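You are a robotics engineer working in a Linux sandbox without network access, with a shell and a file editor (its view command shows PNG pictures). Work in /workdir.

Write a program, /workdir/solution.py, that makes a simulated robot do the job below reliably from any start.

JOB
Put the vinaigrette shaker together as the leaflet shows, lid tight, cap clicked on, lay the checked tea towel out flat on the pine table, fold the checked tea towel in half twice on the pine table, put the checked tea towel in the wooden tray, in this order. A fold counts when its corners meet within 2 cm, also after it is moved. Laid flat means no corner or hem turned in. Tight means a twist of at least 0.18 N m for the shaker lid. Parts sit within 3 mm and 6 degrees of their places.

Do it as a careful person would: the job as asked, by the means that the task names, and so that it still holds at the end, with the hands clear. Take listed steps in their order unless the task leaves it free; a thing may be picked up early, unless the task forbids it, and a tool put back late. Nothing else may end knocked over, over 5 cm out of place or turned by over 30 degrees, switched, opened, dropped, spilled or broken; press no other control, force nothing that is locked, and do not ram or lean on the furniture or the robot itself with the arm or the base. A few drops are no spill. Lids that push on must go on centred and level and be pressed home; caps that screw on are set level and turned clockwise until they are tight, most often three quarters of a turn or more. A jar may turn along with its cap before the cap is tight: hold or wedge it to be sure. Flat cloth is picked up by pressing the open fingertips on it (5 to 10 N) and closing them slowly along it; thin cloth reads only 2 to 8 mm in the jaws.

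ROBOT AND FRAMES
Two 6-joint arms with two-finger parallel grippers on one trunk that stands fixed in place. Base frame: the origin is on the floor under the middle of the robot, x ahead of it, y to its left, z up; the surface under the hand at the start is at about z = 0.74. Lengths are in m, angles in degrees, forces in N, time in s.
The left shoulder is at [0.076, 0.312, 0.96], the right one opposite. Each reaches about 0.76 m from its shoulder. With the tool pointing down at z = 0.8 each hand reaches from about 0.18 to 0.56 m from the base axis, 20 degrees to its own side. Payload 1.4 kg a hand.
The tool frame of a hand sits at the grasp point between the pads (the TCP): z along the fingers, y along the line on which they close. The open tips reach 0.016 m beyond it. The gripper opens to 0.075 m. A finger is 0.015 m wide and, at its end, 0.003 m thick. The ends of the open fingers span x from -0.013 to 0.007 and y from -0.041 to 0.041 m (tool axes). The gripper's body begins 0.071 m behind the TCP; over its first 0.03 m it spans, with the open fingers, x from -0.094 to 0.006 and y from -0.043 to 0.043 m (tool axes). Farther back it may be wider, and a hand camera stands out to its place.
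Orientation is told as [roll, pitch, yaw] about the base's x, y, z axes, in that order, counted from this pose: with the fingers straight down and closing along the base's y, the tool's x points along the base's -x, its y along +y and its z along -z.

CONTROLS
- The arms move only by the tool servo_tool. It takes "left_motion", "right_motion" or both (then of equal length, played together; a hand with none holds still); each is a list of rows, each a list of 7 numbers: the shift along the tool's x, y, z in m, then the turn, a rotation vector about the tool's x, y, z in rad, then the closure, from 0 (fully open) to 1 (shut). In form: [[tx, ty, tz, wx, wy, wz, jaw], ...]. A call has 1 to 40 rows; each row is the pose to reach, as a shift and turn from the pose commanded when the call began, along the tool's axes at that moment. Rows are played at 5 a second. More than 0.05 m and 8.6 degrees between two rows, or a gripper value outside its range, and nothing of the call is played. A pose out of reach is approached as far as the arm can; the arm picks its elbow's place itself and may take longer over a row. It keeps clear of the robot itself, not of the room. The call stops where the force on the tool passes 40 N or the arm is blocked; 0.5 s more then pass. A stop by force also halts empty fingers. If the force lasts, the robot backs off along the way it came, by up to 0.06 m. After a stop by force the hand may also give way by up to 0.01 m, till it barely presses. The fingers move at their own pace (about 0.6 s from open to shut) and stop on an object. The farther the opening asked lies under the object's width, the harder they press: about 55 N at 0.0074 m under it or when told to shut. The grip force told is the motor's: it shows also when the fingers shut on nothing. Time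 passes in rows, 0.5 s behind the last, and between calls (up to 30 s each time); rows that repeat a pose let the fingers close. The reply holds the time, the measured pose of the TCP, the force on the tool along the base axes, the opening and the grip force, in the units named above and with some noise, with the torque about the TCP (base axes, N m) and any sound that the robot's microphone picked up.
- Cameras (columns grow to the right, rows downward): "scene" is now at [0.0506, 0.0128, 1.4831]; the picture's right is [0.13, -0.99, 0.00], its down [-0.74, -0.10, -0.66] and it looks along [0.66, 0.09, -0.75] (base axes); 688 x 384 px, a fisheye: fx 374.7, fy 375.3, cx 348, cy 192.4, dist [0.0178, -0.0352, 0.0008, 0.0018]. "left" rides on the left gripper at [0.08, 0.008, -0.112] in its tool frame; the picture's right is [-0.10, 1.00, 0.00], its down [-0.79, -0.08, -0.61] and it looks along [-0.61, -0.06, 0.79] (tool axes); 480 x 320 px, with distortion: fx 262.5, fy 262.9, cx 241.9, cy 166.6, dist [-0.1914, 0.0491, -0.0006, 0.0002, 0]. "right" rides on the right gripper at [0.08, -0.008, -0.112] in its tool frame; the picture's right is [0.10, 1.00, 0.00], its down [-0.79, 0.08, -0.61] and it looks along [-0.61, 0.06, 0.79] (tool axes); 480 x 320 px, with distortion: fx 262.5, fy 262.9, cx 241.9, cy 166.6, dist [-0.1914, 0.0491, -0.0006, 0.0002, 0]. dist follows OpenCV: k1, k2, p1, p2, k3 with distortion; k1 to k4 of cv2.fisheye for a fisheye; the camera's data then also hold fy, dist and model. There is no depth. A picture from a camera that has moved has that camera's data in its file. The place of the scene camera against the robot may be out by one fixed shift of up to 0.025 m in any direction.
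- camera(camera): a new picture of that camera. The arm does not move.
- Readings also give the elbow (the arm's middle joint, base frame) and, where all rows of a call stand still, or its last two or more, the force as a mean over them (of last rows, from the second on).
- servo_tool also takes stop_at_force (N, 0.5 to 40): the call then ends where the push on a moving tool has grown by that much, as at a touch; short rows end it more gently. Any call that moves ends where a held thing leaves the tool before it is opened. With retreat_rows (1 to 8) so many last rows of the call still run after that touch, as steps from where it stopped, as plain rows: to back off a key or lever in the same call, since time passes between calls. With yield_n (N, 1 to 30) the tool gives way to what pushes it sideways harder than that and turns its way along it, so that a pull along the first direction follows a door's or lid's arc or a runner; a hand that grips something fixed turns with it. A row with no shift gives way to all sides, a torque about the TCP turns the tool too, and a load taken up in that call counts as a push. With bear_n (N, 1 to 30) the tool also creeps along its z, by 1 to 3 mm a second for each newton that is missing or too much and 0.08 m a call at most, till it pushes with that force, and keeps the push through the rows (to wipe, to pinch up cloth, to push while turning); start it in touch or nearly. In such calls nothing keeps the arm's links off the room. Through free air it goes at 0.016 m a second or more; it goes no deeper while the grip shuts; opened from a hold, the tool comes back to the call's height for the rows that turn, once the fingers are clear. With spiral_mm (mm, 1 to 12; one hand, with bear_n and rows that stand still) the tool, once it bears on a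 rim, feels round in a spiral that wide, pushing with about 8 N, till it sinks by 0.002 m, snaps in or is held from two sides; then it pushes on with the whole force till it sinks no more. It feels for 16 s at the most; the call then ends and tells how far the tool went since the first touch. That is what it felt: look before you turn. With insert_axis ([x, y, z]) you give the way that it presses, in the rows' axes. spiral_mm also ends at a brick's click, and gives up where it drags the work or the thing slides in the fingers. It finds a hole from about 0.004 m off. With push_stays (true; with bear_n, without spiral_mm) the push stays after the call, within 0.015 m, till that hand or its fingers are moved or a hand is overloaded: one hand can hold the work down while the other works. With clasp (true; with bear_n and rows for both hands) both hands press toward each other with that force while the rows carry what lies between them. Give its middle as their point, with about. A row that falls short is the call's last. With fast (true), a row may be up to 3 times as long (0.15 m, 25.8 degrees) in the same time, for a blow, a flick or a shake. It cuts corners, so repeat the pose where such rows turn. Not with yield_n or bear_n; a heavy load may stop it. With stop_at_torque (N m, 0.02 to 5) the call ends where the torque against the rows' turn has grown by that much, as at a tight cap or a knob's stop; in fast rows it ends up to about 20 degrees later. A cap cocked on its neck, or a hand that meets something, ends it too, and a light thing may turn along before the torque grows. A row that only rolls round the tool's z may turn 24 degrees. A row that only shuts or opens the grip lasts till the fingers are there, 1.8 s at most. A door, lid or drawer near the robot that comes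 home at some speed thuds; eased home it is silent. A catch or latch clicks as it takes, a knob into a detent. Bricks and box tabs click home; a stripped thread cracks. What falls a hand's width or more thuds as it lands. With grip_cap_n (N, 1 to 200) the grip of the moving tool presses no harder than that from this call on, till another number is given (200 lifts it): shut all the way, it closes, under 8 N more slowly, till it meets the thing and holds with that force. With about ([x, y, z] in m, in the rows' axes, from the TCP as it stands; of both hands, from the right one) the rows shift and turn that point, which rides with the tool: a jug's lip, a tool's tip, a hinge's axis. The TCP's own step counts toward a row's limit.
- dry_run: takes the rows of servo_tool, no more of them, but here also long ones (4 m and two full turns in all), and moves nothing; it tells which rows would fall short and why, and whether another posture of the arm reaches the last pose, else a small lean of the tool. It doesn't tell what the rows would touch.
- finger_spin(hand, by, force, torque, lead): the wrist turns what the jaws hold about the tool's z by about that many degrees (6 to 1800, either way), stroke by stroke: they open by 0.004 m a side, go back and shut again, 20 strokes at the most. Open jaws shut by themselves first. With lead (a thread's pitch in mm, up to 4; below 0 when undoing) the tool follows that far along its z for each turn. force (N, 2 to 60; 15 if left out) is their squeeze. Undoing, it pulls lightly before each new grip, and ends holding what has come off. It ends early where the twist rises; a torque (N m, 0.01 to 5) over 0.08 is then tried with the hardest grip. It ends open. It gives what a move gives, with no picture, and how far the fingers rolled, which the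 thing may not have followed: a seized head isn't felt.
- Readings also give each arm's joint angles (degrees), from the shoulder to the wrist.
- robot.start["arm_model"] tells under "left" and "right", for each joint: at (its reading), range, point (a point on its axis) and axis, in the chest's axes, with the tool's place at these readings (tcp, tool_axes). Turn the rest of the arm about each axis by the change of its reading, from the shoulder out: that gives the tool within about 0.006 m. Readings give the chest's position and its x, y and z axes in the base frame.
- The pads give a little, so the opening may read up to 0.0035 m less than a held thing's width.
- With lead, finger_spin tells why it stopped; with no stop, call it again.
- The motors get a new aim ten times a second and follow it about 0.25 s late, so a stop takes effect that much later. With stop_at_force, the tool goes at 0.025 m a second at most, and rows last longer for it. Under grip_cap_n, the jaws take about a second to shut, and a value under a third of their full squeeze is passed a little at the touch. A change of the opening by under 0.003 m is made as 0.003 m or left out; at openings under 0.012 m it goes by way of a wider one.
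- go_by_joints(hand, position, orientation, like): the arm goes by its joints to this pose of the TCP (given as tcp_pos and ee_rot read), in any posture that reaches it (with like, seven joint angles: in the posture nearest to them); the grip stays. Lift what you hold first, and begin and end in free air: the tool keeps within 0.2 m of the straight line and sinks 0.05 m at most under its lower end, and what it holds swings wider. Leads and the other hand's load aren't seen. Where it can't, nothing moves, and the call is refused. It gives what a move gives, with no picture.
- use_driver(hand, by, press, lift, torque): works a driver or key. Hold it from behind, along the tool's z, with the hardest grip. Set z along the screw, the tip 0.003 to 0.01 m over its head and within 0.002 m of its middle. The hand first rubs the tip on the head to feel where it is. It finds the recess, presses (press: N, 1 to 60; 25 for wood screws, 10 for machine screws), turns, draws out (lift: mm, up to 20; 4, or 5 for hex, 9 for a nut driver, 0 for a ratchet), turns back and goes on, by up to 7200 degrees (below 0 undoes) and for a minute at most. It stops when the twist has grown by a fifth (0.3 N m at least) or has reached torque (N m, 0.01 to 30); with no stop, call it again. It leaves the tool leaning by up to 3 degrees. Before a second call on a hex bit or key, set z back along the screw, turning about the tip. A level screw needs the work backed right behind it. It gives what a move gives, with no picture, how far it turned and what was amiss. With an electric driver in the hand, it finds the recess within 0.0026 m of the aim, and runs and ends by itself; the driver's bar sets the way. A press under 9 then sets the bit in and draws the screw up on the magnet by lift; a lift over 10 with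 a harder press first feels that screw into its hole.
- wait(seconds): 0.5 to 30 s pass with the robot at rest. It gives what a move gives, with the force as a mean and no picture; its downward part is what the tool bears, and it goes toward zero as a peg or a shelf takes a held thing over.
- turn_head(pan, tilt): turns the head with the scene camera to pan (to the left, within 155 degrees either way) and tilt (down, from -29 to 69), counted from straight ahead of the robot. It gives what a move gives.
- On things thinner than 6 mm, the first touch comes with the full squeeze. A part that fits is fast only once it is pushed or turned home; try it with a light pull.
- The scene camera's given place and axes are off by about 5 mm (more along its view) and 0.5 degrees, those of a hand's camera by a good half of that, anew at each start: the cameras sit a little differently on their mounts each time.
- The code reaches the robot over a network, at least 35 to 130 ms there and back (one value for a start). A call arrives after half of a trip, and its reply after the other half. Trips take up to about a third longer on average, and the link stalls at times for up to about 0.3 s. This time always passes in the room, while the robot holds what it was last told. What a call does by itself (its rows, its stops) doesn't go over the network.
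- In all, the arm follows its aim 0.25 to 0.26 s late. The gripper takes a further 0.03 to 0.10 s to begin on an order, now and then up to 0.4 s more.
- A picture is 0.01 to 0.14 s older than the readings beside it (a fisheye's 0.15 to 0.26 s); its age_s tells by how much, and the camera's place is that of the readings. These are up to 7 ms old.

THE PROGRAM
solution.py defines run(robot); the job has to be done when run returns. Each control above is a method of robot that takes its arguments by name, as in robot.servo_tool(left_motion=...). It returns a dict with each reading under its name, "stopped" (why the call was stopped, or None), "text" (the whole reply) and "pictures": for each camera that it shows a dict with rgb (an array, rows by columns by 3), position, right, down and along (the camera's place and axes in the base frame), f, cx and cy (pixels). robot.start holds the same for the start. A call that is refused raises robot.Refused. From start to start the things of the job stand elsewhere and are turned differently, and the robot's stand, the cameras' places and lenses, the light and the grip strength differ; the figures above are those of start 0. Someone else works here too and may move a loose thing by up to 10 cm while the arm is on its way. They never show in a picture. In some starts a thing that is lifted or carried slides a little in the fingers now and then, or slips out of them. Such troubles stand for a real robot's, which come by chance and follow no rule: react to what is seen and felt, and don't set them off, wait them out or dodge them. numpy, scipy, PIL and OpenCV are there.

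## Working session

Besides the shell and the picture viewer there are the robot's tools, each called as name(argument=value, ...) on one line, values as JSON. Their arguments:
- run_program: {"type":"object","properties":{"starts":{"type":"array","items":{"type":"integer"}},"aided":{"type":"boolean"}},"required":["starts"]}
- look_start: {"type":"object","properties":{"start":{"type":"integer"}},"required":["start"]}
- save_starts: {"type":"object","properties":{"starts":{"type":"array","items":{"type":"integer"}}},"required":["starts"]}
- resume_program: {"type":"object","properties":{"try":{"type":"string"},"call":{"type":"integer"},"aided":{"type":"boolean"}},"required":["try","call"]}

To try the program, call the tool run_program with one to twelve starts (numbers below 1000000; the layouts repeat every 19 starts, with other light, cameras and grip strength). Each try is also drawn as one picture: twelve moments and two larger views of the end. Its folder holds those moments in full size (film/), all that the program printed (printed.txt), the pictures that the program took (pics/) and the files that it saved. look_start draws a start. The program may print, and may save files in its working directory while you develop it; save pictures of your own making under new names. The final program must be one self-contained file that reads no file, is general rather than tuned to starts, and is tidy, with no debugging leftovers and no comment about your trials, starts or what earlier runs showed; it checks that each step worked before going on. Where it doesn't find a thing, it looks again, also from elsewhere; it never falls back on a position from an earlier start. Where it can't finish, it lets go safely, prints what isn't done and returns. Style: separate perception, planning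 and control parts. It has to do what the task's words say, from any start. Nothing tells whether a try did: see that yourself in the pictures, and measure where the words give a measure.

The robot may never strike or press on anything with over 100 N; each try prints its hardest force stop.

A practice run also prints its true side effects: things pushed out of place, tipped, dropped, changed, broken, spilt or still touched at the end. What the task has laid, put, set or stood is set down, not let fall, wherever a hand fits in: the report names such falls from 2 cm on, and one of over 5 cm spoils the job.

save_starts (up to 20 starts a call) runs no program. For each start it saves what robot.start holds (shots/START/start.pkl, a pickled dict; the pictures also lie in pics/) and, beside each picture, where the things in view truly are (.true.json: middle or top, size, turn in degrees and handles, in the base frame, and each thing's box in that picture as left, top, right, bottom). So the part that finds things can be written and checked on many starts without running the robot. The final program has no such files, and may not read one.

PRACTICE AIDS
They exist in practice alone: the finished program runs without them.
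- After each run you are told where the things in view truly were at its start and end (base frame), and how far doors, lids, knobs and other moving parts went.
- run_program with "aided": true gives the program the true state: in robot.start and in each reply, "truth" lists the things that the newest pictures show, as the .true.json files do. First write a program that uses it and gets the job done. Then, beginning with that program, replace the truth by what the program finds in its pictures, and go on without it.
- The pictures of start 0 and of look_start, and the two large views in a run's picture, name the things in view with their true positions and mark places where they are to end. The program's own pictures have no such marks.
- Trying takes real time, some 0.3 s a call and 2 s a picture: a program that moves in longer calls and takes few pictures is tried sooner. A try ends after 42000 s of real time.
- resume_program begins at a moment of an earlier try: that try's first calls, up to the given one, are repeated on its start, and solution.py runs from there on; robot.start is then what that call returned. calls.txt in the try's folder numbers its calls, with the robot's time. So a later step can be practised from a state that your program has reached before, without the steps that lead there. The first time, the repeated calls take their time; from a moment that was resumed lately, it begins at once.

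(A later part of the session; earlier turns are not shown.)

```bash
cd /workdir/dev; cat > /tmp/s.py <<'EOF'
def search(job,along):
    rig=job.rig; L,R=rig.arms; S=Sheet(job.survey(),0); gap=0.052
    cs={arm:S.corner(along,arm.side) for arm in rig.arms}; opts={}
    for arm,c in cs.items():
        pt=c.tip+c.inward*(0.034 if arm is R else 0.022); opts[arm]=[]
        for yaw in range(-165,166,15):
            for pitch in range(-40,41,10):
                p=tips_at(pt,tool_axes(yaw,pitch)); k=awkwardness(arm,p,job.room,gap,sink=PRESS_DEPTH)
                if k<3: opts[arm].append((yaw,pitch,k,p,arm.joints_for(p)))
    for ry in ((15,30,45) if along<0 else (-60,-45,-30)):
        print('right yaw',ry)
        for ly in range(-165,166,15):
            r=[(mm(arm_gaps({L:a[4],R:b[4]}).min()),a[1],b[1]) for a in opts[L] if a[0]==ly for b in opts[R] if b[0]==ry and abs(b[1])<25]
            if r: print('   ',ly,max(r),[x for x in r if x[0]>30][:0],end='')
        print()
EOF
python3 dry.py /tmp/s.py Spreader 'search(job,-1);search(job,1)' 109_start159:afold1; grep -n "RADII" -A6 src/10_geometry.py | head -40; grep -n "def balls" -A14 src/10_geometry.py; grep -n "def tool_axes" -A8 src/10_geometry.py;  grep -n "def awkwardness" -A18 src/30_planning.py
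```

```text
right yaw 15
    -120 (18, 20, -20) []    -105 (62, 40, -20) []    -90 (59, 30, -20) []    -75 (2, 0, -20) []    -60 (-55, -20, -20) []    -45 (-45, -20, -20) []    -30 (-55, -30, -20) []    -15 (-21, -30, -20) []    0 (7, -30, -20) []    15 (36, -20, -20) []    30 (51, -30, -20) []
right yaw 30
    -120 (0, 20, -20) []    -105 (31, 40, -20) []    -90 (26, 30, -20) []    -75 (-22, 0, -20) []    -60 (-74, -20, -20) []    -45 (-70, -20, -20) []    -30 (-80, -30, -20) []    -15 (-45, -30, -20) []    0 (-1, -40, -20) []    15 (4, -30, -20) []    30 (20, -30, -20) []
right yaw 45
    -120 (0, 20, -10) []    -105 (31, 40, -10) []    -90 (23, 30, -10) []    -75 (-44, 0, -10) []    -60 (-83, -20, -20) []    -45 (-78, -20, -10) []    -30 (-69, -30, -10) []    -15 (-37, -30, -10) []    0 (3, -40, -10) []    15 (16, -30, -10) []    30 (37, -30, -10) []
right yaw -60

right yaw -45

right yaw -30

rows 0
145:    RADII = vec([0.06] * 2, [0.046] * 5, [0.065] * 3, 0.035, 0.055, 0.048, 0.04, 0.025, 0.025)
146-
147-    def __init__(self, side):
148-        self.base = vec(0.06, 0.3 * side, 0.96)
149-
150-    def frames(self, q):
151-        """The tool's pose, and a point on each joint's axis with that axis."""
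--
164:        """The centres of the balls, of RADII, that enclose forearm, wrist and hand."""
165-        pose, points, axes = self.frames(q)
166-        return np.vstack([np.linspace(points[2], points[3], 8)[:7], np.linspace(points[3], points[4], 3),
167-                          points[4] + 0.07 * axes[4], pose.to_base(self.HAND_BALLS)])
168-
169-    def inverse(self, pose):
170-        """The joint angles for a pose, or None where it is too far away."""
163:    def balls(self, q):
164-        """The centres of the balls, of RADII, that enclose forearm, wrist and hand."""
165-        pose, points, axes = self.frames(q)
166-        return np.vstack([np.linspace(points[2], points[3], 8)[:7], np.linspace(points[3], points[4], 3),
167-                          points[4] + 0.07 * axes[4], pose.to_base(self.HAND_BALLS)])
168-
169-    def inverse(self, pose):
170-        """The joint angles for a pose, or None where it is too far away."""
171-        wrist = pose.to_base(self.WRIST) - self.base
172-        pan = bearing(wrist)
173-        local = rotation(-UP * pan) @ pose.R
174-        yaw = math.asin(min(max(local[1, 2], -1), 1))
175-        pitch = math.atan2(-local[2, 2], local[0, 2])
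176-        hand = rotation((0, math.degrees(pitch), 0)) @ rotation(UP * math.degrees(yaw))
177-        rest = hand.T @ local @ self.FLANGE.T
91:def tool_axes(yaw, lean=0.0, toward=None):
92-    """Fingers down, turned by yaw, then their tips leant toward a bearing (yaw if none)."""
93-    side = np.cross(heading(yaw if toward is None else toward), UP)
94-    return rotation(side * lean) @ rotation(UP * yaw) @ FINGERS_DOWN
95-
96-
97-@dataclass
98-class Pose:
99-    p: np.ndarray
174:def awkwardness(arm, pose, room, gap, rise=0.04, sink=0.0):
175-    """The cost of a pose that is come at from above, and aimed under by `sink` to press; infinite where it can't be used."""
176-    poses = (pose, pose.raised(rise))
177-    margin = min(arm.margin(each) for each in poses)
178-    clearance = min(room.clearance(each, gap) for each in poses) if margin > 3 else 0
179-    if clearance < 0.005:
180-        return math.inf
181-    q = arm.joints_for(pose)
182-    spare = body_gaps(arm.chain.balls(q) - UP * sink).min()
183-    if spare < -0.004:
184-        return math.inf
185-    return 3 * max(1 - margin / 15, 0) + 4 * max(1 - clearance / 0.02, 0) + 6 * max(1 - spare / (0.03 - 0.7 * sink), 0) + abs(q[5]) / 120
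186-
187-
188-def best(options):
189-    """The choice of the cheapest (cost, choice), or None if none can be used."""
190-    cost, choice = min(options, key=lambda option: option[0], default=(math.inf, None))
191-    return choice if cost < math.inf else None
192-
```

```bash
cd /workdir/dev; python3 - <<'EOF'
s=open('y5.py').read()
s=s[:s.index('def take(')]+'''def take(job,inset=0.035,gap=0.04,force=14,at=(0.3,-0.08),way=0):
    rig=job.rig; L,R=rig.arms; S=Sheet(job.survey(),0); order(); trace('start',four(S.yaw),level=0)
    corners={arm:S.corner(-1,arm.side) for arm in rig.arms}
    poses={arm:plan_pinch(rig.arms,arm,c.tip+c.inward*inset,astride(c,False),job.room,gap) for arm,c in corners.items()}
    trace('poses',[(round(yaw_of(p)),mm(lean_of(p)[:2]/1000)) for p in poses.values()],round(S.yaw))
    for arm,c in corners.items():
        pose=poses[arm]
        for holder in job.grips: rig.straight({holder:giving_way(rig.arms,holder,arm,[pose,overhead(arm,pose,pose.p[2]+0.065)])},pace=0.012)
        job.hover({arm:pose}); cloth=job.glance(arm,c.tip); seen=cloth.corner_near(c,0.025) or c
        trace('seen',mm(seen.tip-c.tip),near_truth(seen.tip)); pose=pose.shifted(seen.tip-c.tip)
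        sags=job.press_on({arm:pose},gap,force); job.level([arm],gap)
        if arm is R: rig.look(R); trace('before',held(job,S.yaw),level=0)
        job.pinch({arm:bearing(c.inward)},sags)
    trace('pinched',held(job,S.yaw),level=0)
    job.place=Slab(vec(at),way,USUAL_TOWEL); job.inset=0.707*(inset+gap/2); job.gap=gap; job.drop=0.35-job.inset; job.width=0.2475-2*job.inset
    mark('held2',job)
def lower_corners(job):
    cloth=job.survey(); return [cloth.corner_toward(heading(job.place.yaw+arm.side*135)) for arm in job.rig.arms]
def slay(job,bias=0.0,lead=0.035,pull=2,doubt=0.012,bow=0.0,end=0.012):
    rig=job.rig; L,R=rig.arms; d,span,way=job.drop,job.width,job.place.yaw; home=job.place; apex=0.175-job.inset
    job.carry({a:[replace(station_of(a),point=fingertips(a)+vec(0.02,0,0.1))] for a in rig.arms},hold=0)
    job.abreast([(-0.02-4*doubt,d+0.045)],span,45,pull,hold=5); spy('hanging'); trace('hangs',four(way),held(job,way))
    job.abreast([(-0.015-4*doubt,d+doubt-0.01),(-0.015,d-doubt-0.01),(0.06+0.6*lead,d-0.07),(0.175+lead,apex),(0.175,apex)],span,45,pull,pace=0.016)
    c=lower_corners(job); spy('apex'); a=rel(way)[0]; trace('apex',four(way),near_truth(c[1].tip),round(bearing(c[0].tip-c[1].tip)-90,1),mm(norm(c[0].tip-c[1].tip)),level=0)
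    yaw=bearing(c[0].tip-c[1].tip)-90; job.place=Slab((c[1].tip+heading(yaw+90)*0.125)[:2],yaw,USUAL_TOWEL)
    job.abreast([(job.inset+bias*(h>0.02)+h-end-bow*math.sin(math.pi*(h-end)/apex),h) for h in (0.11,0.085,0.06,0.035,end)],span,45,pull,pace=0.012)
    spy('down',R,None); trace('down',bias,lead,bow,four(way),'slid',mm((rel(way)[0]-a)[:2]),held(job,way),mm(fingertips(R)-R.target.to_base(TIPS)),level=0)
    job.landed,job.place=job.place,home
def leave(job,force=0,part=0.0):
    rig=job.rig; way=job.landed.yaw; rig.relax(*rig.arms)
    parting={a:heading(way+a.side*135)*part for a in rig.arms}
    job.work_jaws({a:a.target.shifted(parting[a]) for a in rig.arms},job.gap,rows=6); job.release(*rig.arms,gap=job.gap); park(rig)
    S=Sheet(job.survey(),way); trace('fold2',mm(S.size),four(way),level=0); mark('fold2',job)
    c=S.corner(-1,-1); job.close_look(c.tip+c.inward*0.02); job.pat({rig.right:c}); job.close_look(c.tip+c.inward*0.02); park(rig)
    S=Sheet(job.survey(),way); trace('patted2',mm(S.size),four(way),level=0); mark('patted2',job)
'''
open('y5.py','w').write(s)
EOF
python3 dry.py y5.py Spreader 'take(job); lower_corners=lambda job:[Corner(vec(0.3,0.045,TABLE),UP),Corner(vec(0.3,-0.205,TABLE),UP)]; slay(job); print("\n".join(l for l in LOG["lines"] if "carry" in l or "poses" in l)); leave(job)' 109_start159:afold1 2>&1 | cut -c1-200
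```

```text
[0] start u [0 7 -349 -356] v [0 4 -4 -3] z [2 1 1 5] max 363 at [590 -141]
  guard 0.024 20 21 0.049 [array([ 0.264, -0.117,  0.821])]
  guard 0.017 4 5 0.036 [array([ 0.265, -0.117,  0.776])]
  guard 0.014 3 4 0.025 [array([ 0.265, -0.117,  0.76 ])]
  guard 0.014 0 2 0.025 [array([ 0.265, -0.117,  0.76 ])]
  guard 0.014 0 2 0.025 [array([ 0.265, -0.117,  0.76 ])]
[0] before held [[-20 -27 -4] [-27 -26 0]] (40.0) 2.0
  guard 0.014 2 3 0.025 [array([ 0.265, -0.117,  0.76 ])]
  guard 0.015 0 1 0.029 [array([ 0.265, -0.117,  0.766])]
[0] pinched held [[-20 -27 -10] [-27 -26 -6]] 2.0 2.0
  guard 0.023 0 6 0.032 [array([0.284, 0.086, 0.866]), array([ 0.282, -0.119,  0.866])]
[0] apex u [0 7 -349 -356] v [0 4 -6 -5] z [2 1 1 5] max 363 at [591 -137] {} 0 250
[0] down 0 0.035 0 u [0 7 -349 -356] v [0 4 -6 -5] z [2 1 1 5] max 363 at [591 -137] slid [0, 0] held [[-97 22 -15] [-104 23 -11]] 2.0 2.0 [0, 0, 0]
[0] poses [(-45, [-11, 11]), (45, [-6, -6])] 0
[0] carry 0.036 [(37, 35, -41, 0), (3, 2, 45, 0)]
[0] carry 0.036 [(34, 27, -45, 0), (31, 31, 45, 0)]
[0] carry 0.036 [(32, 31, -45, 0), (26, 20, 45, 0)]
[0] carry 0.036 [(33, 28, -45, 0), (24, 24, 45, 0)]
[0] fold2 [364, 249] u [0 7 -349 -356] v [0 4 -6 -5] z [2 1 1 5] max 363 at [591 -137]
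[0] patted2 [364, 249] u [0 7 -349 -356] v [0 4 -6 -5] z [2 1 1 5] max 363 at [591 -137]
rows 350
```

```bash
cd /workdir/dev; cat > /tmp/s.py <<'EOF'
def search(job):
    rig=job.rig; L,R=rig.arms; S=Sheet(job.survey(),0); gap=0.04
    cs={arm:S.corner(-1,arm.side) for arm in rig.arms}
    for ly,li,ry,rp in ((-45,0.035,45,-8),(-45,0.02,45,-8),(-45,0.02,45,0),(-45,0.02,45,8),(-45,0.02,30,0),(-75,0.02,45,0),(-15,0.02,45,0)):
        lp=tips_at(cs[L].tip+cs[L].inward*li+UP*0.006,tool_axes(ly,-10)); L.goal=L.joints_for(lp)
        p=tips_at(cs[R].tip+cs[R].inward*0.035,tool_axes(ry,rp)); o=overhead(R,p,p.p[2]+0.065)
        g=giving_way(rig.arms,L,R,[p,o]); print(ly,li,ry,rp,round(awkwardness(R,p,job.room,gap,sink=PRESS_DEPTH),1),round(yaw_of(g)),lean_of(g).round(),L.joints_for(g).round(),mm(arm_gaps({L:L.joints_for(g),R:R.joints_for(p)})[-9:]))
EOF
python3 dry.py /tmp/s.py Spreader 'search(job)' 109_start159:afold1; sed -n 134,146p src/10_geometry.py
```

```text
-45 0.035 45 -8 2.5 -39 [-17. -26.   0.] [-31.  34. 121.  23. -30.   6.] [63, 48, 65, 71, 88, 128, 201, 9, 130]
-45 0.02 45 -8 2.5 -39 [-17. -25.   0.] [-31.  33. 124.  23. -30.   6.] [71, 55, 74, 81, 97, 136, 207, 11, 134]
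-45 0.02 45 0 7.3 -42 [-16. -25.   0.] [-32.  31. 125.  22. -29.   8.] [87, 70, 86, 89, 101, 137, 217, 25, 148]
-45 0.02 45 8 inf -45 [-17. -22.   0.] [-33.  33. 122.  25. -27.  10.] [101, 82, 96, 95, 103, 134, 226, 34, 159]
-45 0.02 30 0 inf -45 [-17. -13.   0.] [-37.  35. 116.  33. -20.   6.] [61, 36, 71, 75, 93, 125, 188, 0, 112]
-75 0.02 45 0 7.3 -75 [ -3. -28.   0.] [-39.  18. 143.   0. -23.  31.] [80, 68, 81, 85, 99, 135, 202, 35, 145]
-15 0.02 45 0 7.3 -14 [-16. -14.   0.] [-33.  35. 119.  30. -20. -20.] [79, 58, 87, 90, 104, 138, 222, 25, 153]
rows 0
    LOW = np.array([-148.0, -88, 35, -88, -88, -118])
    HIGH = np.array([148.0, 118, 175, 88, 88, 118])
    AXES = np.array([[0.0, 0, 1], [0, 1, 0], [0, 1, 0], [0, 1, 0], [0, 0, 1], [1, 0, 0]])
    LINKS = np.array([[0.02, 0, 0], [0, 0, 0.264], [0.245, 0, 0.06], [0.074, 0, 0], [0, 0, 0],
                      [0.1663, 0, -0.044]])
    ZERO = np.array([0.0, 0, 90, 0, 0, 0])
    FLANGE = np.array([[0.0, 0, 1], [0, 1, 0], [-1, 0, 0]])
    WRIST = np.array([-0.044, 0, -0.1663])
    STIFFNESS = np.radians([80.0, 75, 80, 14, 10, 10])
    HAND_BALLS = np.array([[-0.044, 0, -0.125], [-0.044, 0, -0.085], [-0.035, 0, -0.045], [-0.015, 0, -0.005],
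                           [0.08, 0, -0.112]])
    RADII = vec([0.06] * 2, [0.046] * 5, [0.065] * 3, 0.035, 0.055, 0.048, 0.04, 0.025, 0.025)
```

```bash
cd /workdir/dev; ./mk.sh y5.py Spreader 'take(job); slay(job,bias=0.02); slay(job,bias=-0.015); slay(job); leave(job)' 109_start159:afold1
```

```text
resume 109_start159 call 269 t 692.8
```

resume_program(try="109_start159", call=269, aided=true)

```text
start 159: the program ran to its end; ended at 718 s after 15 calls; force stops 0; side effects: checked towel is still touched; picture: runs/115_start159/film.png
truly, at the start (base frame, m): vinaigrette shaker middle [0.412, 0.199, 0.807], turned 68.0 degrees; strainer insert middle [0.397, 0.331, 0.754], turned -109.0 degrees; shaker lid middle [0.308, 0.271, 0.766], turned 86.0 degrees; spout cap middle [0.28, 0.192, 0.753], turned -58.0 degrees; checked tea towel middle [0.34, -0.112, 0.767], its own corners [[0.363, -0.172, 0.741], [0.219, -0.064, 0.741], [0.258, -0.163, 0.745], [0.501, -0.062, 0.741]], 16% lying open; pine table top [0.535, -0.1, 0.74], turned -90.0 degrees; linen tray top [0.331, -0.417, 0.745], turned -102.0 degrees; prep board middle [0.312, 0.282, 0.743], turned -100.0 degrees; wooden tray middle [0.331, -0.417, 0.755], turned -102.0 degrees
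truly, at the end (base frame, m): vinaigrette shaker middle [0.346, 0.449, 0.8], turned 108.0 degrees; spout cap middle [0.242, 0.142, 0.753], turned 121.0 degrees; checked tea towel middle [0.407, -0.016, 0.743], its own corners [[0.226, -0.125, 0.745], [0.234, -0.131, 0.741], [0.59, -0.123, 0.741], [0.583, -0.128, 0.742]], 47% lying open; pine table top [0.535, -0.1, 0.74], turned -90.0 degrees; linen tray top [0.331, -0.417, 0.745], turned -102.0 degrees; prep board middle [0.312, 0.282, 0.743], turned -100.0 degrees; wooden tray middle [0.331, -0.417, 0.755], turned -102.0 degrees
[270] start u [0 7 -349 -356] v [0 4 -4 -3] z [2 1 1 5] max 363 at [590 -141]
[284]     job.pinch({arm:bearing(c.inward)},sags)
    ~~~~~~~~~^^^^^^^^^^^^^^^^^^^^^^^^^^^^^^
  File "solution.py", line 2675, in pinch
    self.check_grips()
    ~~~~~~~~~~~~~~~~^^
  File "solution.py", line 2731, in check_grips
    raise Dropped(f"the {arm.name} hand has no hold on the towel")
<run_path>.Dropped: the left hand has no hold on the towel

real 49 calls 284
```

```bash
cd /workdir/dev; cut -c1-220 ../runs/115_start159/trace.txt | head -20; python3 b4.py 115_start159 274 284; cat env.py | head -40; ls ../runs/115_start159/pics
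```

```text
[270] start u [0 7 -349 -356] v [0 4 -4 -3] z [2 1 1 5] max 363 at [590 -141]
[270] poses [(-45, [-11, 11]), (45, [-6, -6])] 0
[272] seen [-4, -1, 0] {}
[273] settle [(0.4)]
[277] pressed [([0, 0, 1], (14.3))]
[281] level [[-19, -15, -17, -15, -5]]
[284] pinched [('left', 0.0004, -45, 16, 'holds c0 at [ -30. -199.   -6.]')]
[284]     job.pinch({arm:bearing(c.inward)},sags)
    ~~~~~~~~~^^^^^^^^^^^^^^^^^^^^^^^^^^^^^^
  File "solution.py", line 2675, in pinch
    self.check_grips()
    ~~~~~~~~~~~~~~~~^^
  File "solution.py", line 2731, in check_grips
    raise Dropped(f"the {arm.name} hand has no hold on the towel")
<run_path>.Dropped: the left hand has no hold on the towel

275 704.8 0 ([204, -489, 257], [0.6, -0.5, 1.1], 0.0749, 0.0) ([257, 68, 19], [0.8, 0.3, 5.2], 0.04, 0.1) None
276 706.2 0 ([203, -489, 257], [1.9, -1.8, 0.7], 0.0749, 0.1) ([257, 68, 17], [2.0, 0.3, 11.4], 0.04, 0.1) None
277 707.6 0 ([203, -488, 257], [1.1, -0.1, 1.2], 0.0749, 0.0) ([257, 68, 17], [2.2, 0.9, 14.5], 0.04, 0.0) None
278 709.0 0 ([203, -488, 257], [0.6, -1.5, 1.2], 0.0749, 0.0) ([258, 68, 17], [3.7, -0.4, 15.7], 0.04, 0.1) None
279 710.5 0 ([203, -488, 257], [0.9, -0.8, 0.0], 0.0749, 0.1) ([258, 68, 17], [2.5, -0.3, 15.6], 0.04, 0.0) None
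280 711.9 0 ([203, -488, 257], [0.9, -0.8, 0.4], 0.0749, 0.0) ([258, 68, 17], [2.9, 0.6, 15.0], 0.04, 0.1) None
281 713.3 0 ([203, -488, 257], [0.9, -0.3, 0.6], 0.0749, 0.1) ([258, 69, 17], [1.9, -1.4, 13.9], 0.04, 0.1) None
282 715.9 0 ([203, -488, 257], [1.1, -1.0, 1.8], 0.0749, 0.0) ([254, 67, 17], [-1.0, 0.0, 15.3], 0.0004, 56.2) None
283 717.4 0 ([203, -488, 257], [1.8, -1.6, 0.6], 0.0749, 0.1) ([255, 64, 26], [1.2, -0.7, -1.6], 0.0004, 56.4) None
import sys; sys.path.insert(0,'/workdir/dev')
import build, mont, glob, json
open('/tmp/sol_dev.py','w').write(build.source(True)); sys.path.insert(0,'/tmp')
from sol_dev import *
import sol_dev
def show(ims,cols=2,scale=1.0,out='/workdir/view/a.png'): mont.mont([np.ascontiguousarray(i) for i in ims],out,cols,scale)
315_scene.json
315_scene.png
316_scene.json
316_scene.png
318_left.json
318_left.png
330_left.json
330_left.png
```

```bash
cd /workdir/dev; cat > p.py <<'EOF'
"""p.py RUN cols scale FROM TO [kinds] : the run's pictures"""
from env import *
d=glob.glob(f'/workdir/runs/{sys.argv[1]}*')[0]; fs=sorted(glob.glob(d+'/pics/*.png'),key=lambda f:int(f.split('/')[-1].split('_')[0]))
if len(sys.argv)>6: fs=[f for f in fs if any(k in f.split('/')[-1] for k in sys.argv[6].split(','))]
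ims=[]
for f in fs[int(sys.argv[4]):int(sys.argv[5]) or None]:
    im=cv2.imread(f)[...,::-1]
    if 'scene' in f: im=cv2.resize(im[120:360,220:580],(480,320),interpolation=cv2.INTER_CUBIC)
    im=np.ascontiguousarray(im); cv2.putText(im,f.split('/')[-1][:-4],(4,20),0,0.7,(255,255,0),2); ims.append(im)
print(len(fs)); show(ims,int(sys.argv[2]),float(sys.argv[3]))
EOF
python3 p.py 115 3 1 1 0
```

```text
4
```

View /workdir/view/a.png

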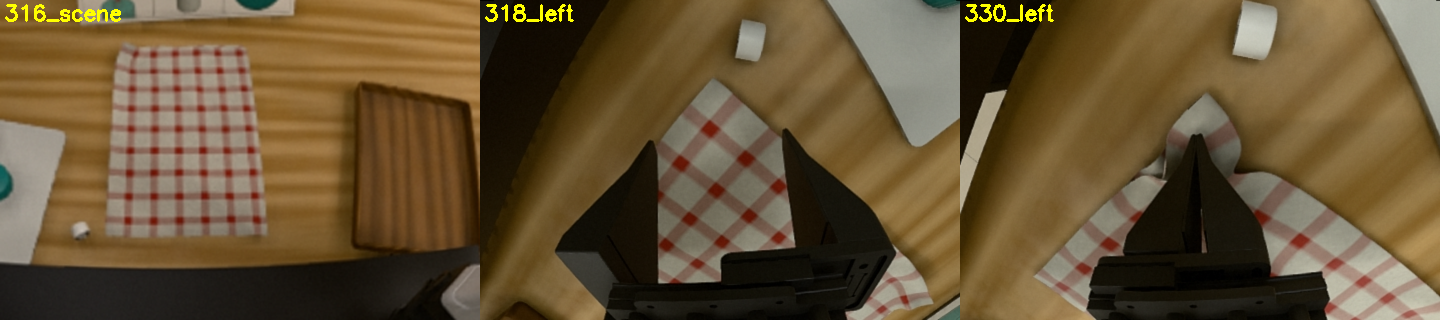

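```bash
cd /workdir/runs; cat 0[6-9]*/trace.txt 1*/trace.txt | grep -o "('\(left\|right\)', -\?0\.[0-9]*," | sed "s/.*, //" | sort | uniq -c | awk '{printf "%s%s ", $2, $1" |"}'; echo; grep -H "pinched.*', -\?0\.0\(00[0-9]\)\?," 1*/trace.txt 09*/trace.txt | cut -c1-230; cd ../dev; python3 - <<'EOF'
from env import *
L=load_log('115_start159',False); print(L['calls'][-3][2]['text'])
EOF
```

```text
0.0,42 | 0.0004,3 | 0.0007,1 | 0.0009,2 | 0.001,3 | 0.0011,1 | 0.0012,2 | 0.0013,3 | 0.0014,9 | 0.0015,3 | 0.0016,14 | 0.0017,17 | 0.0018,28 | 0.0019,27 | 0.002,57 | 0.0021,36 | 0.0022,93 | 0.0023,37 | 0.0024,32 | 0.0025,27 | 0.0026,16 | 0.0027,9 | 0.0028,13 | 0.0029,14 | 0.003,14 | 0.0031,4 | 0.0032,16 | 0.0034,10 | 0.0035,6 | 0.0036,7 | 0.0037,2 | 0.0038,2 | 0.0039,2 | 0.004,5 | 0.0042,1 | 0.0043,1 | 0.0044,2 | 0.0046,2 | 0.0047,1 | 0.0048,3 | 0.005,1 | 0.0053,1 | 0.0054,1 | 0.0057,1 | 0.0058,1 | 0.007,1 | 0.0071,1 | 0.0073,1 | 0.0074,1 | 0.0075,2 | 0.0077,1 | 0.0078,3 | 0.0082,3 | 0.0084,2 | 0.0086,1 | 0.0088,3 | 0.009,1 | 0.0093,1 | 0.0096,1 | 0.0098,2 | 0.0099,1 | 
103_start76/trace.txt:[393] pinched [('right', 0.0, 2, 3, 'holds c3 at [-27.   2.  -8.]')]
103_start79/trace.txt:[278] pinched [('left', 0.0007, -112, 40, 'holds c1 at [ 3. 13. -6.]')]
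103_start82/trace.txt:[353] pinched [('left', 0.0, 44, 2, 'holds c2 at [21. 10.  7.]'), ('right', 0.0, -46, 3, 'holds c3 at [15. 10.  5.]')]
103_start82/trace.txt:[463] pinched [('left', 0.004, 36, 1, 'holds c2 at [-20.  -2.  -5.]'), ('right', 0.0, -75, 2, 'holds c3 at [ 3. 10.  5.]')]
103_start85/trace.txt:[380] pinched [('left', 0.0025, 42, 7, 'holds c2 at [21. 16. 16.]'), ('right', 0.0, -52, 8, 'holds c3 at [-2.  5. -3.]')]
103_start85/trace.txt:[433] pinched [('left', 0.0, -59, 8, 'holds c1 at [-34.   6.  -9.]'), ('right', 0.0025, 41, 40, 'holds c0 at [-10. -15.   5.]')]
103_start92/trace.txt:[286] pinched [('right', 0.0, 0, 39, 'holds c1 at [-34.  13. -12.]')]
103_start92/trace.txt:[300] pinched [('right', 0.0, 0, 41, 'holds c1 at [-34.   6. -21.]')]
105_start114/trace.txt:[707] pinched [('left', 0.0026, 51, 16, 'holds c0 at [16. 18. -1.]'), ('right', 0.0, -54, 2, 'holds c1 at [ 25. -16.  -7.]')]
105_start117/trace.txt:[347] pinched [('left', 0.0, -56, 1, 'holds c1 at [-11.  16.  -2.]'), ('right', 0.002, 32, 1, 'holds c0 at [-16.  -7.  -0.]')]
105_start117/trace.txt:[438] pinched [('left', 0.002, -46, 25, 'holds c1 at [-17.  10.   4.]'), ('right', 0.0, 68, 35, 'holds c0 at [-22.  -4. -21.]')]
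105_start118/trace.txt:[612] pinched [('left', 0.0024, 45, 8, 'holds c2 at [ 8. 21.  0.]'), ('right', 0.0, -38, 8, 'holds c3 at [26. -8. -3.]')]
105_start118/trace.txt:[627] pinched [('right', 0.0, -35, 40, 'holds c3 at [ 31.  -8. -11.]')]
105_start120/trace.txt:[399] pinched [('left', 0.0021, 38, 7, 'holds c2 at [22. 21.  6.]'), ('right', 0.0, -49, 16, 'holds c3 at [ 30. -11. -10.]')]
105_start121/trace.txt:[384] pinched [('right', 0.0009, 3, 41, 'holds c3 at [ 7.  2. -9.]')]
105_start123/trace.txt:[336] pinched [('left', 0.0, -102, 1, 'holds c1 at [ 2. 30. -6.]')]
105_start128/trace.txt:[354] pinched [('left', 0.0, -16, 8, 'holds c1 at [-27.  12.   3.]')]
105_start130/trace.txt:[400] pinched [('left', 0.0018, 46, 41, 'holds c2 at [21. 21.  7.]'), ('right', 0.0, -49, 6, 'holds c3 at [  2. -23.   1.]')]
105_start130/trace.txt:[453] pinched [('left', 0.0, -49, 17, 'holds c1 at [-32.   5.  -8.]'), ('right', 0.0023, 54, 8, 'holds c0 at [ -8. -17.  17.]')]
105_start130/trace.txt:[474] pinched [('left', 0.0, -39, 17, 'holds c1 at [-20.  24.   3.]')]
108_start133/trace.txt:[277] pinched [('left', 0.0024, 45, 0, 'holds c2 at [20. 16.  9.]'), ('right', 0.0, -46, 9, 'holds c3 at [27.  3. -6.]')]
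108_start133/trace.txt:[289] pinched [('right', 0.0, -37, 7, 'holds c3 at [ 36. -12.  -3.]')]
108_start133/trace.txt:[533] pinched [('right', 0.0, -17, 1, 'holds c0 at [-16.  45.   7.]')]
108_start133/trace.txt:[545] pinched [('right', 0.0, -19, 1, 'holds c0 at [-22. -37.   6.]')]
108_start134/trace.txt:[144] pinched [('left', 0.0022, 50, 1, 'holds c2 at [14. 15.  6.]'), ('right', 0.0, -39, 8, 'holds c3 at [ 27. -12.  -6.]')]
108_start134/trace.txt:[379] pinched [('right', 0.0, -11, 39, 'holds c3 at [ -8. -12. -13.]')]
108_start142/trace.txt:[238] pinched [('left', 0.0022, -44, 15, 'holds c2 at [-16.  16.   2.]'), ('right', 0.0, 43, 27, 'holds c3 at [-51. -14. -22.]')]
108_start142/trace.txt:[253] pinched [('right', 0.0, 34, 28, 'holds c3 at [-50. -22. -22.]')]
108_start142/trace.txt:[466] pinched [('left', 0.0, -114, 1, 'holds c1 at [ 8. 24. -9.]')]
108_start145/trace.txt:[440] pinched [('left', 0.0022, 2, 20, 'holds c1 at [ 22.  92. -14.]'), ('right', 0.0, 4, 18, 'holds c0 at [ 15. -47. -13.]')]
108_start146/trace.txt:[299] pinched [('right', 0.0, 30, 1, 'holds c3 at [-23. -10.   1.]')]
108_start149/trace.txt:[537] pinched [('right', 0.0009, 42, 30, 'holds c3 at [-35. -16.  -6.]')]
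109_start152/trace.txt:[95] pinched [('left', 0.0004, -110, 23, 'holds c1 at [ 7. 16. -2.]')]
109_start153/trace.txt:[193] pinched [('left', 0.002, -7, 19, 'holds c2 at [ 4.  0. 20.]'), ('right', 0.0, 51, 50, 'holds c3 at [-23.  32. -58.]')]
109_start154/trace.txt:[226] pinched [('left', 0.002, 47, 1, 'holds c2 at [16. 20. 12.]'), ('right', 0.0, -45, 7, 'holds c3 at [ 45.   3. -13.]')]
109_start155/trace.txt:[175] pinched [('right', 0.0004, 90, 41, 'holds c1 at [ 9. -2. -9.]')]
109_start161/trace.txt:[245] pinched [('left', 0.0023, -38, 16, 'holds c2 at [-10.   7.  15.]'), ('right', 0.0, 48, 54, 'holds c3 at [  1.  47. -59.]')]
109_start161/trace.txt:[258] pinched [('right', 0.0, 38, 40, 'holds c3 at [-18. -13. -17.]')]
109_start161/trace.txt:[273] pinched [('right', 0.0, 36, 41, 'holds c3 at [-20. -10. -16.]')]
109_start161/trace.txt:[341] pinched [('right', 0.0, 19, 2, 'holds c3 at [-19.  -6.  -9.]')]
109_start163/trace.txt:[304] pinched [('left', 0.0022, 42, 34, 'holds c2 at [15. 17. -2.]'), ('right', 0.0, -43, 7, 'holds c3 at [27. -0.  9.]')]
109_start163/trace.txt:[322] pinched [('right', 0.0, -34, 7, 'holds c3 at [ 23. -15.  13.]')]
109_start163/trace.txt:[397] pinched [('left', 0.002, -46, 24, 'holds c1 at [-6. 13. 10.]'), ('right', 0.0, 64, 41, 'holds c0 at [-16.  -5. -19.]')]
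109_start164/trace.txt:[296] pinched [('left', 0.0, -40, 32, 'holds c1 at [-25.  -6.  10.]'), ('right', 0.0024, 48, 33, 'holds c0 at [-7. -7. -1.]')]
109_start164/trace.txt:[309] pinched [('left', 0.0, -55, 40, 'holds c1 at [-12.  17.  10.]')]
109_start164/trace.txt:[321] pinched [('left', 0.0, -4, 31, 'holds c1 at [-28.  14.  14.]')]
115_start159/trace.txt:[284] pinched [('left', 0.0004, -45, 16, 'holds c0 at [ -30. -199.   -6.]')]
time: 715.9
left_tcp_pos: [0.2545, 0.0672, 0.7567]
left_ee_rot: [-2.3, 13.9, -42.5]
left_force: [-1.0, 0.0, 15.3]
left_mean force: [0.05, -0.77, 14.49]
left_torque: [-0.01, -0.06, 0.0]
left_opening: 0.0004
left_grip_force: 56.2
left_joint angles: [47.5, 46.2, 0.0, 98.0, 49.5, 86.5, 4.9]
left_elbow: [0.202, 0.145, 1.1428]
right_tcp_pos: [0.203, -0.4882, 0.9966]
right_ee_rot: [-0.3, -8.0, -39.6]
right_force: [1.1, -1.0, 1.8]
right_mean force: [1.22, -0.7, 0.64]
right_torque: [-0.03, 0.02, 0.0]
right_opening: 0.0749
right_grip_force: 0.0
right_joint angles: [-51.5, -5.6, 0.0, 105.3, 72.4, 88.7, -11.9]
right_elbow: [0.0571, -0.296, 1.2231]
left joints allow a turn about the tool's z of: [120.0, -110.0]
chest position: [-0.0003, -0.0001, 0.96]
chest axes: [[1.0, 0.0, 0.0001], [0.0, 1.0, 0.0001], [-0.0001, -0.0001, 1.0]]
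head pan, tilt: [-0.1, 58.0]
```

```bash
cd /workdir/dev; sed -i 's/EMPTY = 0.0008/EMPTY = 0.0003/' src/60_towel.py; ./mk.sh y5.py Spreader 'take(job,gap=0.046); slay(job,bias=0.02); slay(job,bias=-0.015); slay(job); leave(job)' 109_start159:afold1
```

```text
resume 109_start159 call 269 t 692.8
```

resume_program(try="109_start159", call=269, aided=true)

```text
start 159: the program ran to its end; ended at 860 s after 80 calls; force stops 0; side effects: none; picture: runs/116_start159/film.png
truly, at the start (base frame, m): vinaigrette shaker middle [0.412, 0.199, 0.807], turned 68.0 degrees; strainer insert middle [0.397, 0.331, 0.754], turned -109.0 degrees; shaker lid middle [0.308, 0.271, 0.766], turned 86.0 degrees; spout cap middle [0.28, 0.192, 0.753], turned -58.0 degrees; checked tea towel middle [0.34, -0.112, 0.767], its own corners [[0.363, -0.172, 0.741], [0.219, -0.064, 0.741], [0.258, -0.163, 0.745], [0.501, -0.062, 0.741]], 16% lying open; pine table top [0.535, -0.1, 0.74], turned -90.0 degrees; linen tray top [0.331, -0.417, 0.745], turned -102.0 degrees; prep board middle [0.312, 0.282, 0.743], turned -100.0 degrees; wooden tray middle [0.331, -0.417, 0.755], turned -102.0 degrees
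truly, at the end (base frame, m): vinaigrette shaker middle [0.346, 0.449, 0.8], turned 108.0 degrees; strainer insert middle [0.397, 0.331, 0.754], turned -109.0 degrees; shaker lid middle [0.315, 0.288, 0.766], turned 83.0 degrees; spout cap middle [0.242, 0.142, 0.753], turned 121.0 degrees; checked tea towel middle [0.406, -0.054, 0.748], its own corners [[0.361, -0.182, 0.747], [0.397, -0.016, 0.749], [0.237, -0.101, 0.741], [0.346, -0.222, 0.746]], 32% lying open; pine table top [0.535, -0.1, 0.74], turned -90.0 degrees; linen tray top [0.331, -0.417, 0.745], turned -102.0 degrees; wooden tray middle [0.331, -0.417, 0.755], turned -102.0 degrees; prep board middle [0.312, 0.282, 0.743], turned -100.0 degrees
[270] start u [0 7 -349 -356] v [0 4 -4 -3] z [2 1 1 5] max 363 at [590 -141]
[298] before held [[-27 -5 -4] [-36 3 3]] 45.7 2.5
[301] pinched held [[-21 -21 -14] [-24 -12 -11]] 1.8 2.5
[307] apex u [0 -104 51 110] v [0 128 171 13] z [6 1 16 118] max 270 at [344 -190] {3: [0, -3, 6]} 10.1 248
[310] down 0.02 0.035 0 u [0 -129 12 -7] v [0 104 175 48] z [6 1 5 3] max 175 at [361 -197] slid [17, -7] held [[-4 118 -10] [-23 -9 -12]] 1.8 2.5 [0, -2, -2]
[316] apex u [0 -104 70 111] v [0 143 179 25] z [7 1 6 119] max 272 at [343 -204] {3: [1, -2, 7]} 2.4 288
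[319] down -0.015 0.035 0 u [0 -104 70 15] v [0 143 183 37] z [7 1 11 2] max 196 at [343 -204] slid [0, 0] held [[33 140 -5] [-22 -6 -14]] 1.8 2.2 [-1, -3, -2]
[325] apex u [0 -111 53 108] v [0 129 207 43] z [7 1 13 119] max 263 at [347 -222] {3: [1, -2, 7]} 6.6 266
[328] down 0 0.035 0 u [0 -112 48 11] v [0 123 203 41] z [7 1 4 2] max 209 at [347 -223] slid [0, -1] held [[14 155 -12] [-23 -7 -14]] 1.8 2.2 [-1, -2, -2]
[335] fold2 [244, 287] u [0 -94 74 19] v [0 133 199 38] z [6 1 9 7] max 212 at [318 -260]
[349] patted2 [243, 287] u [0 -94 74 19] v [0 133 199 38] z [6 1 9 7] max 212 at [318 -260]
real 526 calls 349
```

```bash
cd /workdir/dev; cut -c1-220 ../runs/116_start159/trace.txt | head -24; python3 p.py 116 4 0.8 1 13
```

```text
[270] start u [0 7 -349 -356] v [0 4 -4 -3] z [2 1 1 5] max 363 at [590 -141]
[270] poses [(-45, [-11, 11]), (45, [-6, -6])] 0
[272] seen [-4, -1, 0] {}
[273] settle [(0.7)]
[277] pressed [([0, 0, 1], (14.3))]
[281] level [[-21, -19, -19, -13, -9]]
[284] pinched [('left', 0.0029, -45, 16, 'holds c0 at [ -28. -200.  -10.]')]
[287] seen [0, 0, 0] {0: [-14, 29, 6], 1: [-4, 22, 1]}
[288] settle [(4.1)]
[289] settle [(0.9)]
[292] pressed [([-1, 2, 6], (14.3))]
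[297] level [[21, 24, 18, 20, 17, 8]]
[298] before held [[-27 -5 -4] [-36 3 3]] 45.7 2.5
[301] pinched [('right', 0.0018, 45, 9, 'holds c0 at [-24. -12. -11.]')]
[301] pinched held [[-21 -21 -14] [-24 -12 -11]] 1.8 2.5
[301] checkpoint held2
[301] carry 0.036 [(40, 39, -41, 0), (9, 8, 45, 0)]
[302] carry 0.036 [(38, 26, -45, 0), (31, 31, 44, 0)]
[304] hanging [[204, -175, 330], [182, 12, 181], [258, -73, 1], [214, -180, 91]] []
[304] hangs u [0 44 -32 -10] v [0 107 192 5] z [91 1 181 330] max 349 at [214 -180] held [[-44 183 -178] [-22 -4 -29]] 1.8 2.5
[304] carry 0.036 [(33, 32, -45, 0), (27, 21, 45, 0)]
[307] apex [[454, -177, 118], [395, -19, 16], [240, -62, 1], [344, -190, 6]] []
[307] apex u [0 -104 51 110] v [0 128 171 13] z [6 1 16 118] max 270 at [344 -190] {3: [0, -3, 6]} 10.1 248
[307] carry 0.035 [(34, 31, -35, 0), (25, 25, 55, 0)]
26
```

View /workdir/view/a.png

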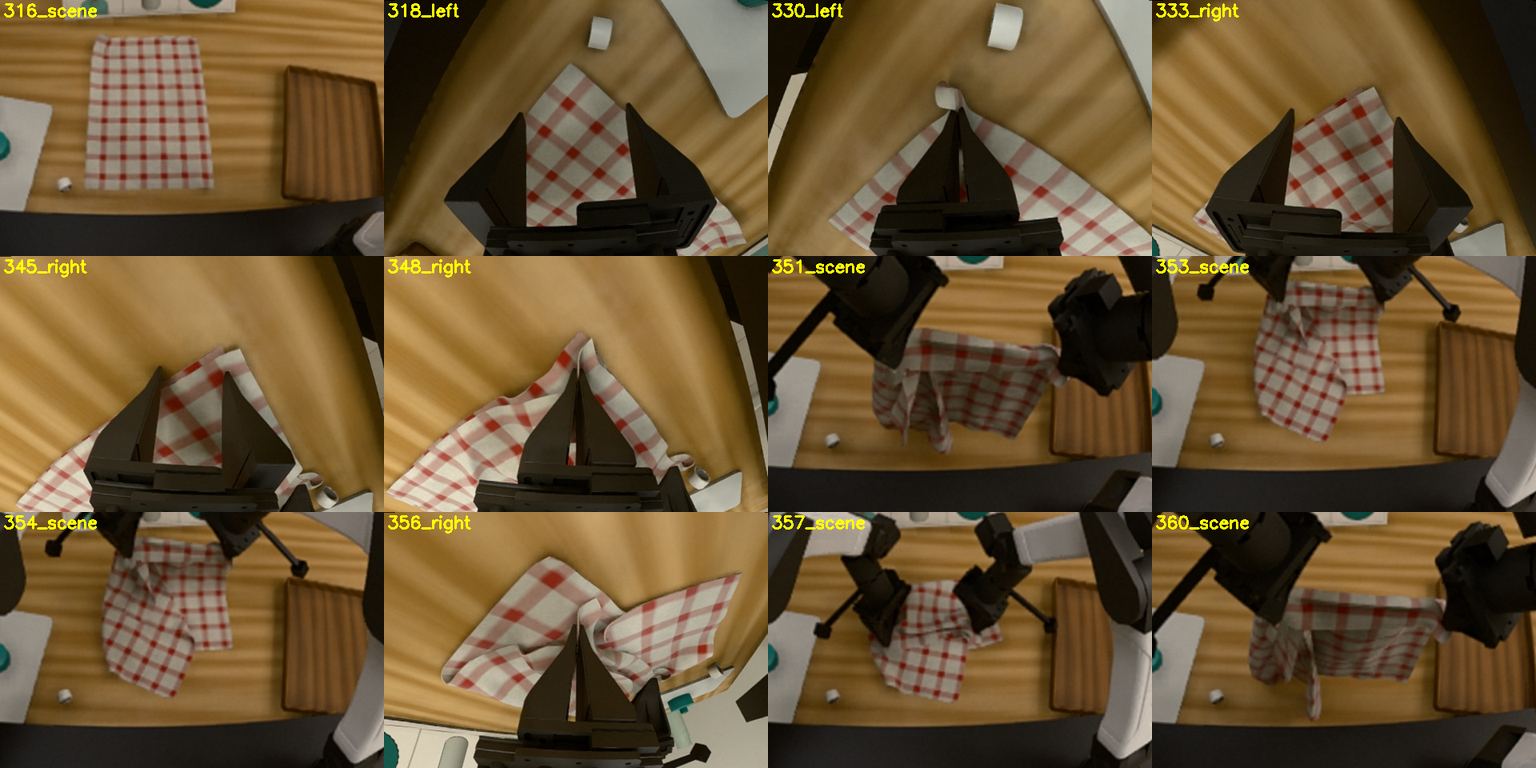

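```bash
cd /workdir/dev; cat >> y5.py <<'EOF'
def probe(job,*options):
    rig=job.rig; L,R=rig.arms; S=Sheet(job.survey(),0); order(); c=S.corner(-1,-1)
    for inset,gap,force in options:
        pose=plan_pinch(rig.arms,R,c.tip+c.inward*inset,astride(c,False),job.room,gap)
        rig.follow({R:[overhead(R,pose,pose.p[2]+0.065)]},hold=3,gap=WIDEST) if norm(R.target.p-pose.p)<0.15 else job.hover({R:pose})
        seen=job.glance(R,c.tip).corner_near(c,0.06) or c; c=replace(c,tip=seen.tip); pose=plan_pinch(rig.arms,R,c.tip+c.inward*inset,astride(c,False),job.room,gap)
        sags=job.press_on({R:pose},gap,force); job.level([R],gap); rig.look(R); a=held(job,0); down=R.target
        job.pinch({R:bearing(c.inward)},sags); b=held(job,0)
        rig.straight({R:R.target.shifted(vec(0.02,0.01,0.07))},pace=0.015); rig.look(R); trace(inset,gap,force,a,b,held(job,0),level=0)
        rig.straight({R:down.raised(0.01)},pace=0.015,hold=0); job.press({R:down.raised(-0.004)},8); job.work_jaws({R:R.target},gap,5); rig.relax(R); job.grips.clear()
        rig.straight({R:R.target.raised(0.04)},pace=0.012,hold=0)
EOF
sed -i 's/seen=cloth.corner_near(c,0.025) or c/seen=cloth.corner_near(c,0.06) or c/' y5.py
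./mk.sh y5.py Spreader 'probe(job,(0.035,0.046,14),(0.045,0.06,14),(0.052,0.074,14),(0.045,0.046,14))' 109_start159:afold1
```

```text
resume 109_start159 call 269 t 692.8
```

resume_program(try="109_start159", call=269, aided=true)

```text
start 159: the program ran to its end; ended at 833 s after 80 calls; force stops 0; side effects: none; picture: runs/117_start159/film.png
truly, at the start (base frame, m): vinaigrette shaker middle [0.412, 0.199, 0.807], turned 68.0 degrees; strainer insert middle [0.397, 0.331, 0.754], turned -109.0 degrees; shaker lid middle [0.308, 0.271, 0.766], turned 86.0 degrees; spout cap middle [0.28, 0.192, 0.753], turned -58.0 degrees; checked tea towel middle [0.34, -0.112, 0.767], its own corners [[0.363, -0.172, 0.741], [0.219, -0.064, 0.741], [0.258, -0.163, 0.745], [0.501, -0.062, 0.741]], 16% lying open; pine table top [0.535, -0.1, 0.74], turned -90.0 degrees; linen tray top [0.331, -0.417, 0.745], turned -102.0 degrees; prep board middle [0.312, 0.282, 0.743], turned -100.0 degrees; wooden tray middle [0.331, -0.417, 0.755], turned -102.0 degrees
truly, at the end (base frame, m): vinaigrette shaker middle [0.346, 0.449, 0.8], turned 108.0 degrees; strainer insert middle [0.397, 0.331, 0.754], turned -109.0 degrees; shaker lid middle [0.315, 0.288, 0.766], turned 83.0 degrees; spout cap middle [0.242, 0.142, 0.753], turned 121.0 degrees; checked tea towel middle [0.391, -0.037, 0.747], its own corners [[0.216, -0.146, 0.749], [0.229, -0.131, 0.742], [0.55, -0.151, 0.741], [0.536, -0.156, 0.742]], 42% lying open; pine table top [0.535, -0.1, 0.74], turned -90.0 degrees; wooden tray middle [0.331, -0.417, 0.755], turned -102.0 degrees; prep board middle [0.312, 0.282, 0.743], turned -100.0 degrees
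[286] 0.035 0.046 14 held [[-14 -25 -6] [-22 -24 -1]] 45.7 74.9 held [[-9 -23 -16] [-8 -29 3]] 2.9 74.9 held [[-16 -14 -25] [-11 -27 4]] 2.9 74.9
[305] 0.045 0.06 14 held [[-12 -36 -6] [-28 -37 7]] 59.8 74.9 held [[-15 -31 -7] [-28 -34 24]] 4.0 74.9 held [[-26 -27 -7] [-33 -32 24]] 4.0 74.9
[324] 0.052 0.074 14 held [[-18 -36 -5] [-29 -37 7]] 72.0 74.9 held [[-17 -27 11] [-18 -39 24]] 4.0 74.9 held [[-20 -25 11] [-21 -37 24]] 4.0 74.9
[343] 0.045 0.046 14 held [[-17 -21 -6] [-27 -35 6]] 46.1 74.9 held [[-21 -19 1] [-18 -39 13]] 4.0 74.9 held [[-23 -17 1] [-21 -37 12]] 4.0 74.9
real 451 calls 349
```

```bash
cd /workdir/dev; grep -v settle ../runs/117_start159/trace.txt | grep "level\|pressed"; python3 p.py 117 4 0.8 0 16 right
```

```text
[277] pressed [([-2, 2, 6], (15.5))]
[280] level [[15, 13, 11, 8]]
[289] pressed [([-3, 2, 7], (7.2))]
[299] pressed [([-1, 2, 6], (14.3))]
[299] level [[11]]
[308] pressed [([-1, 0, 6], (6.6))]
[318] pressed [([-3, 2, 5], (13.6))]
[318] level [[3]]
[327] pressed [([-2, 0, 6], (7.1))]
[337] pressed [([-3, 2, 5], (14.3))]
[337] level [[-10]]
[346] pressed [([-2, 1, 6], (8.3))]
16
```

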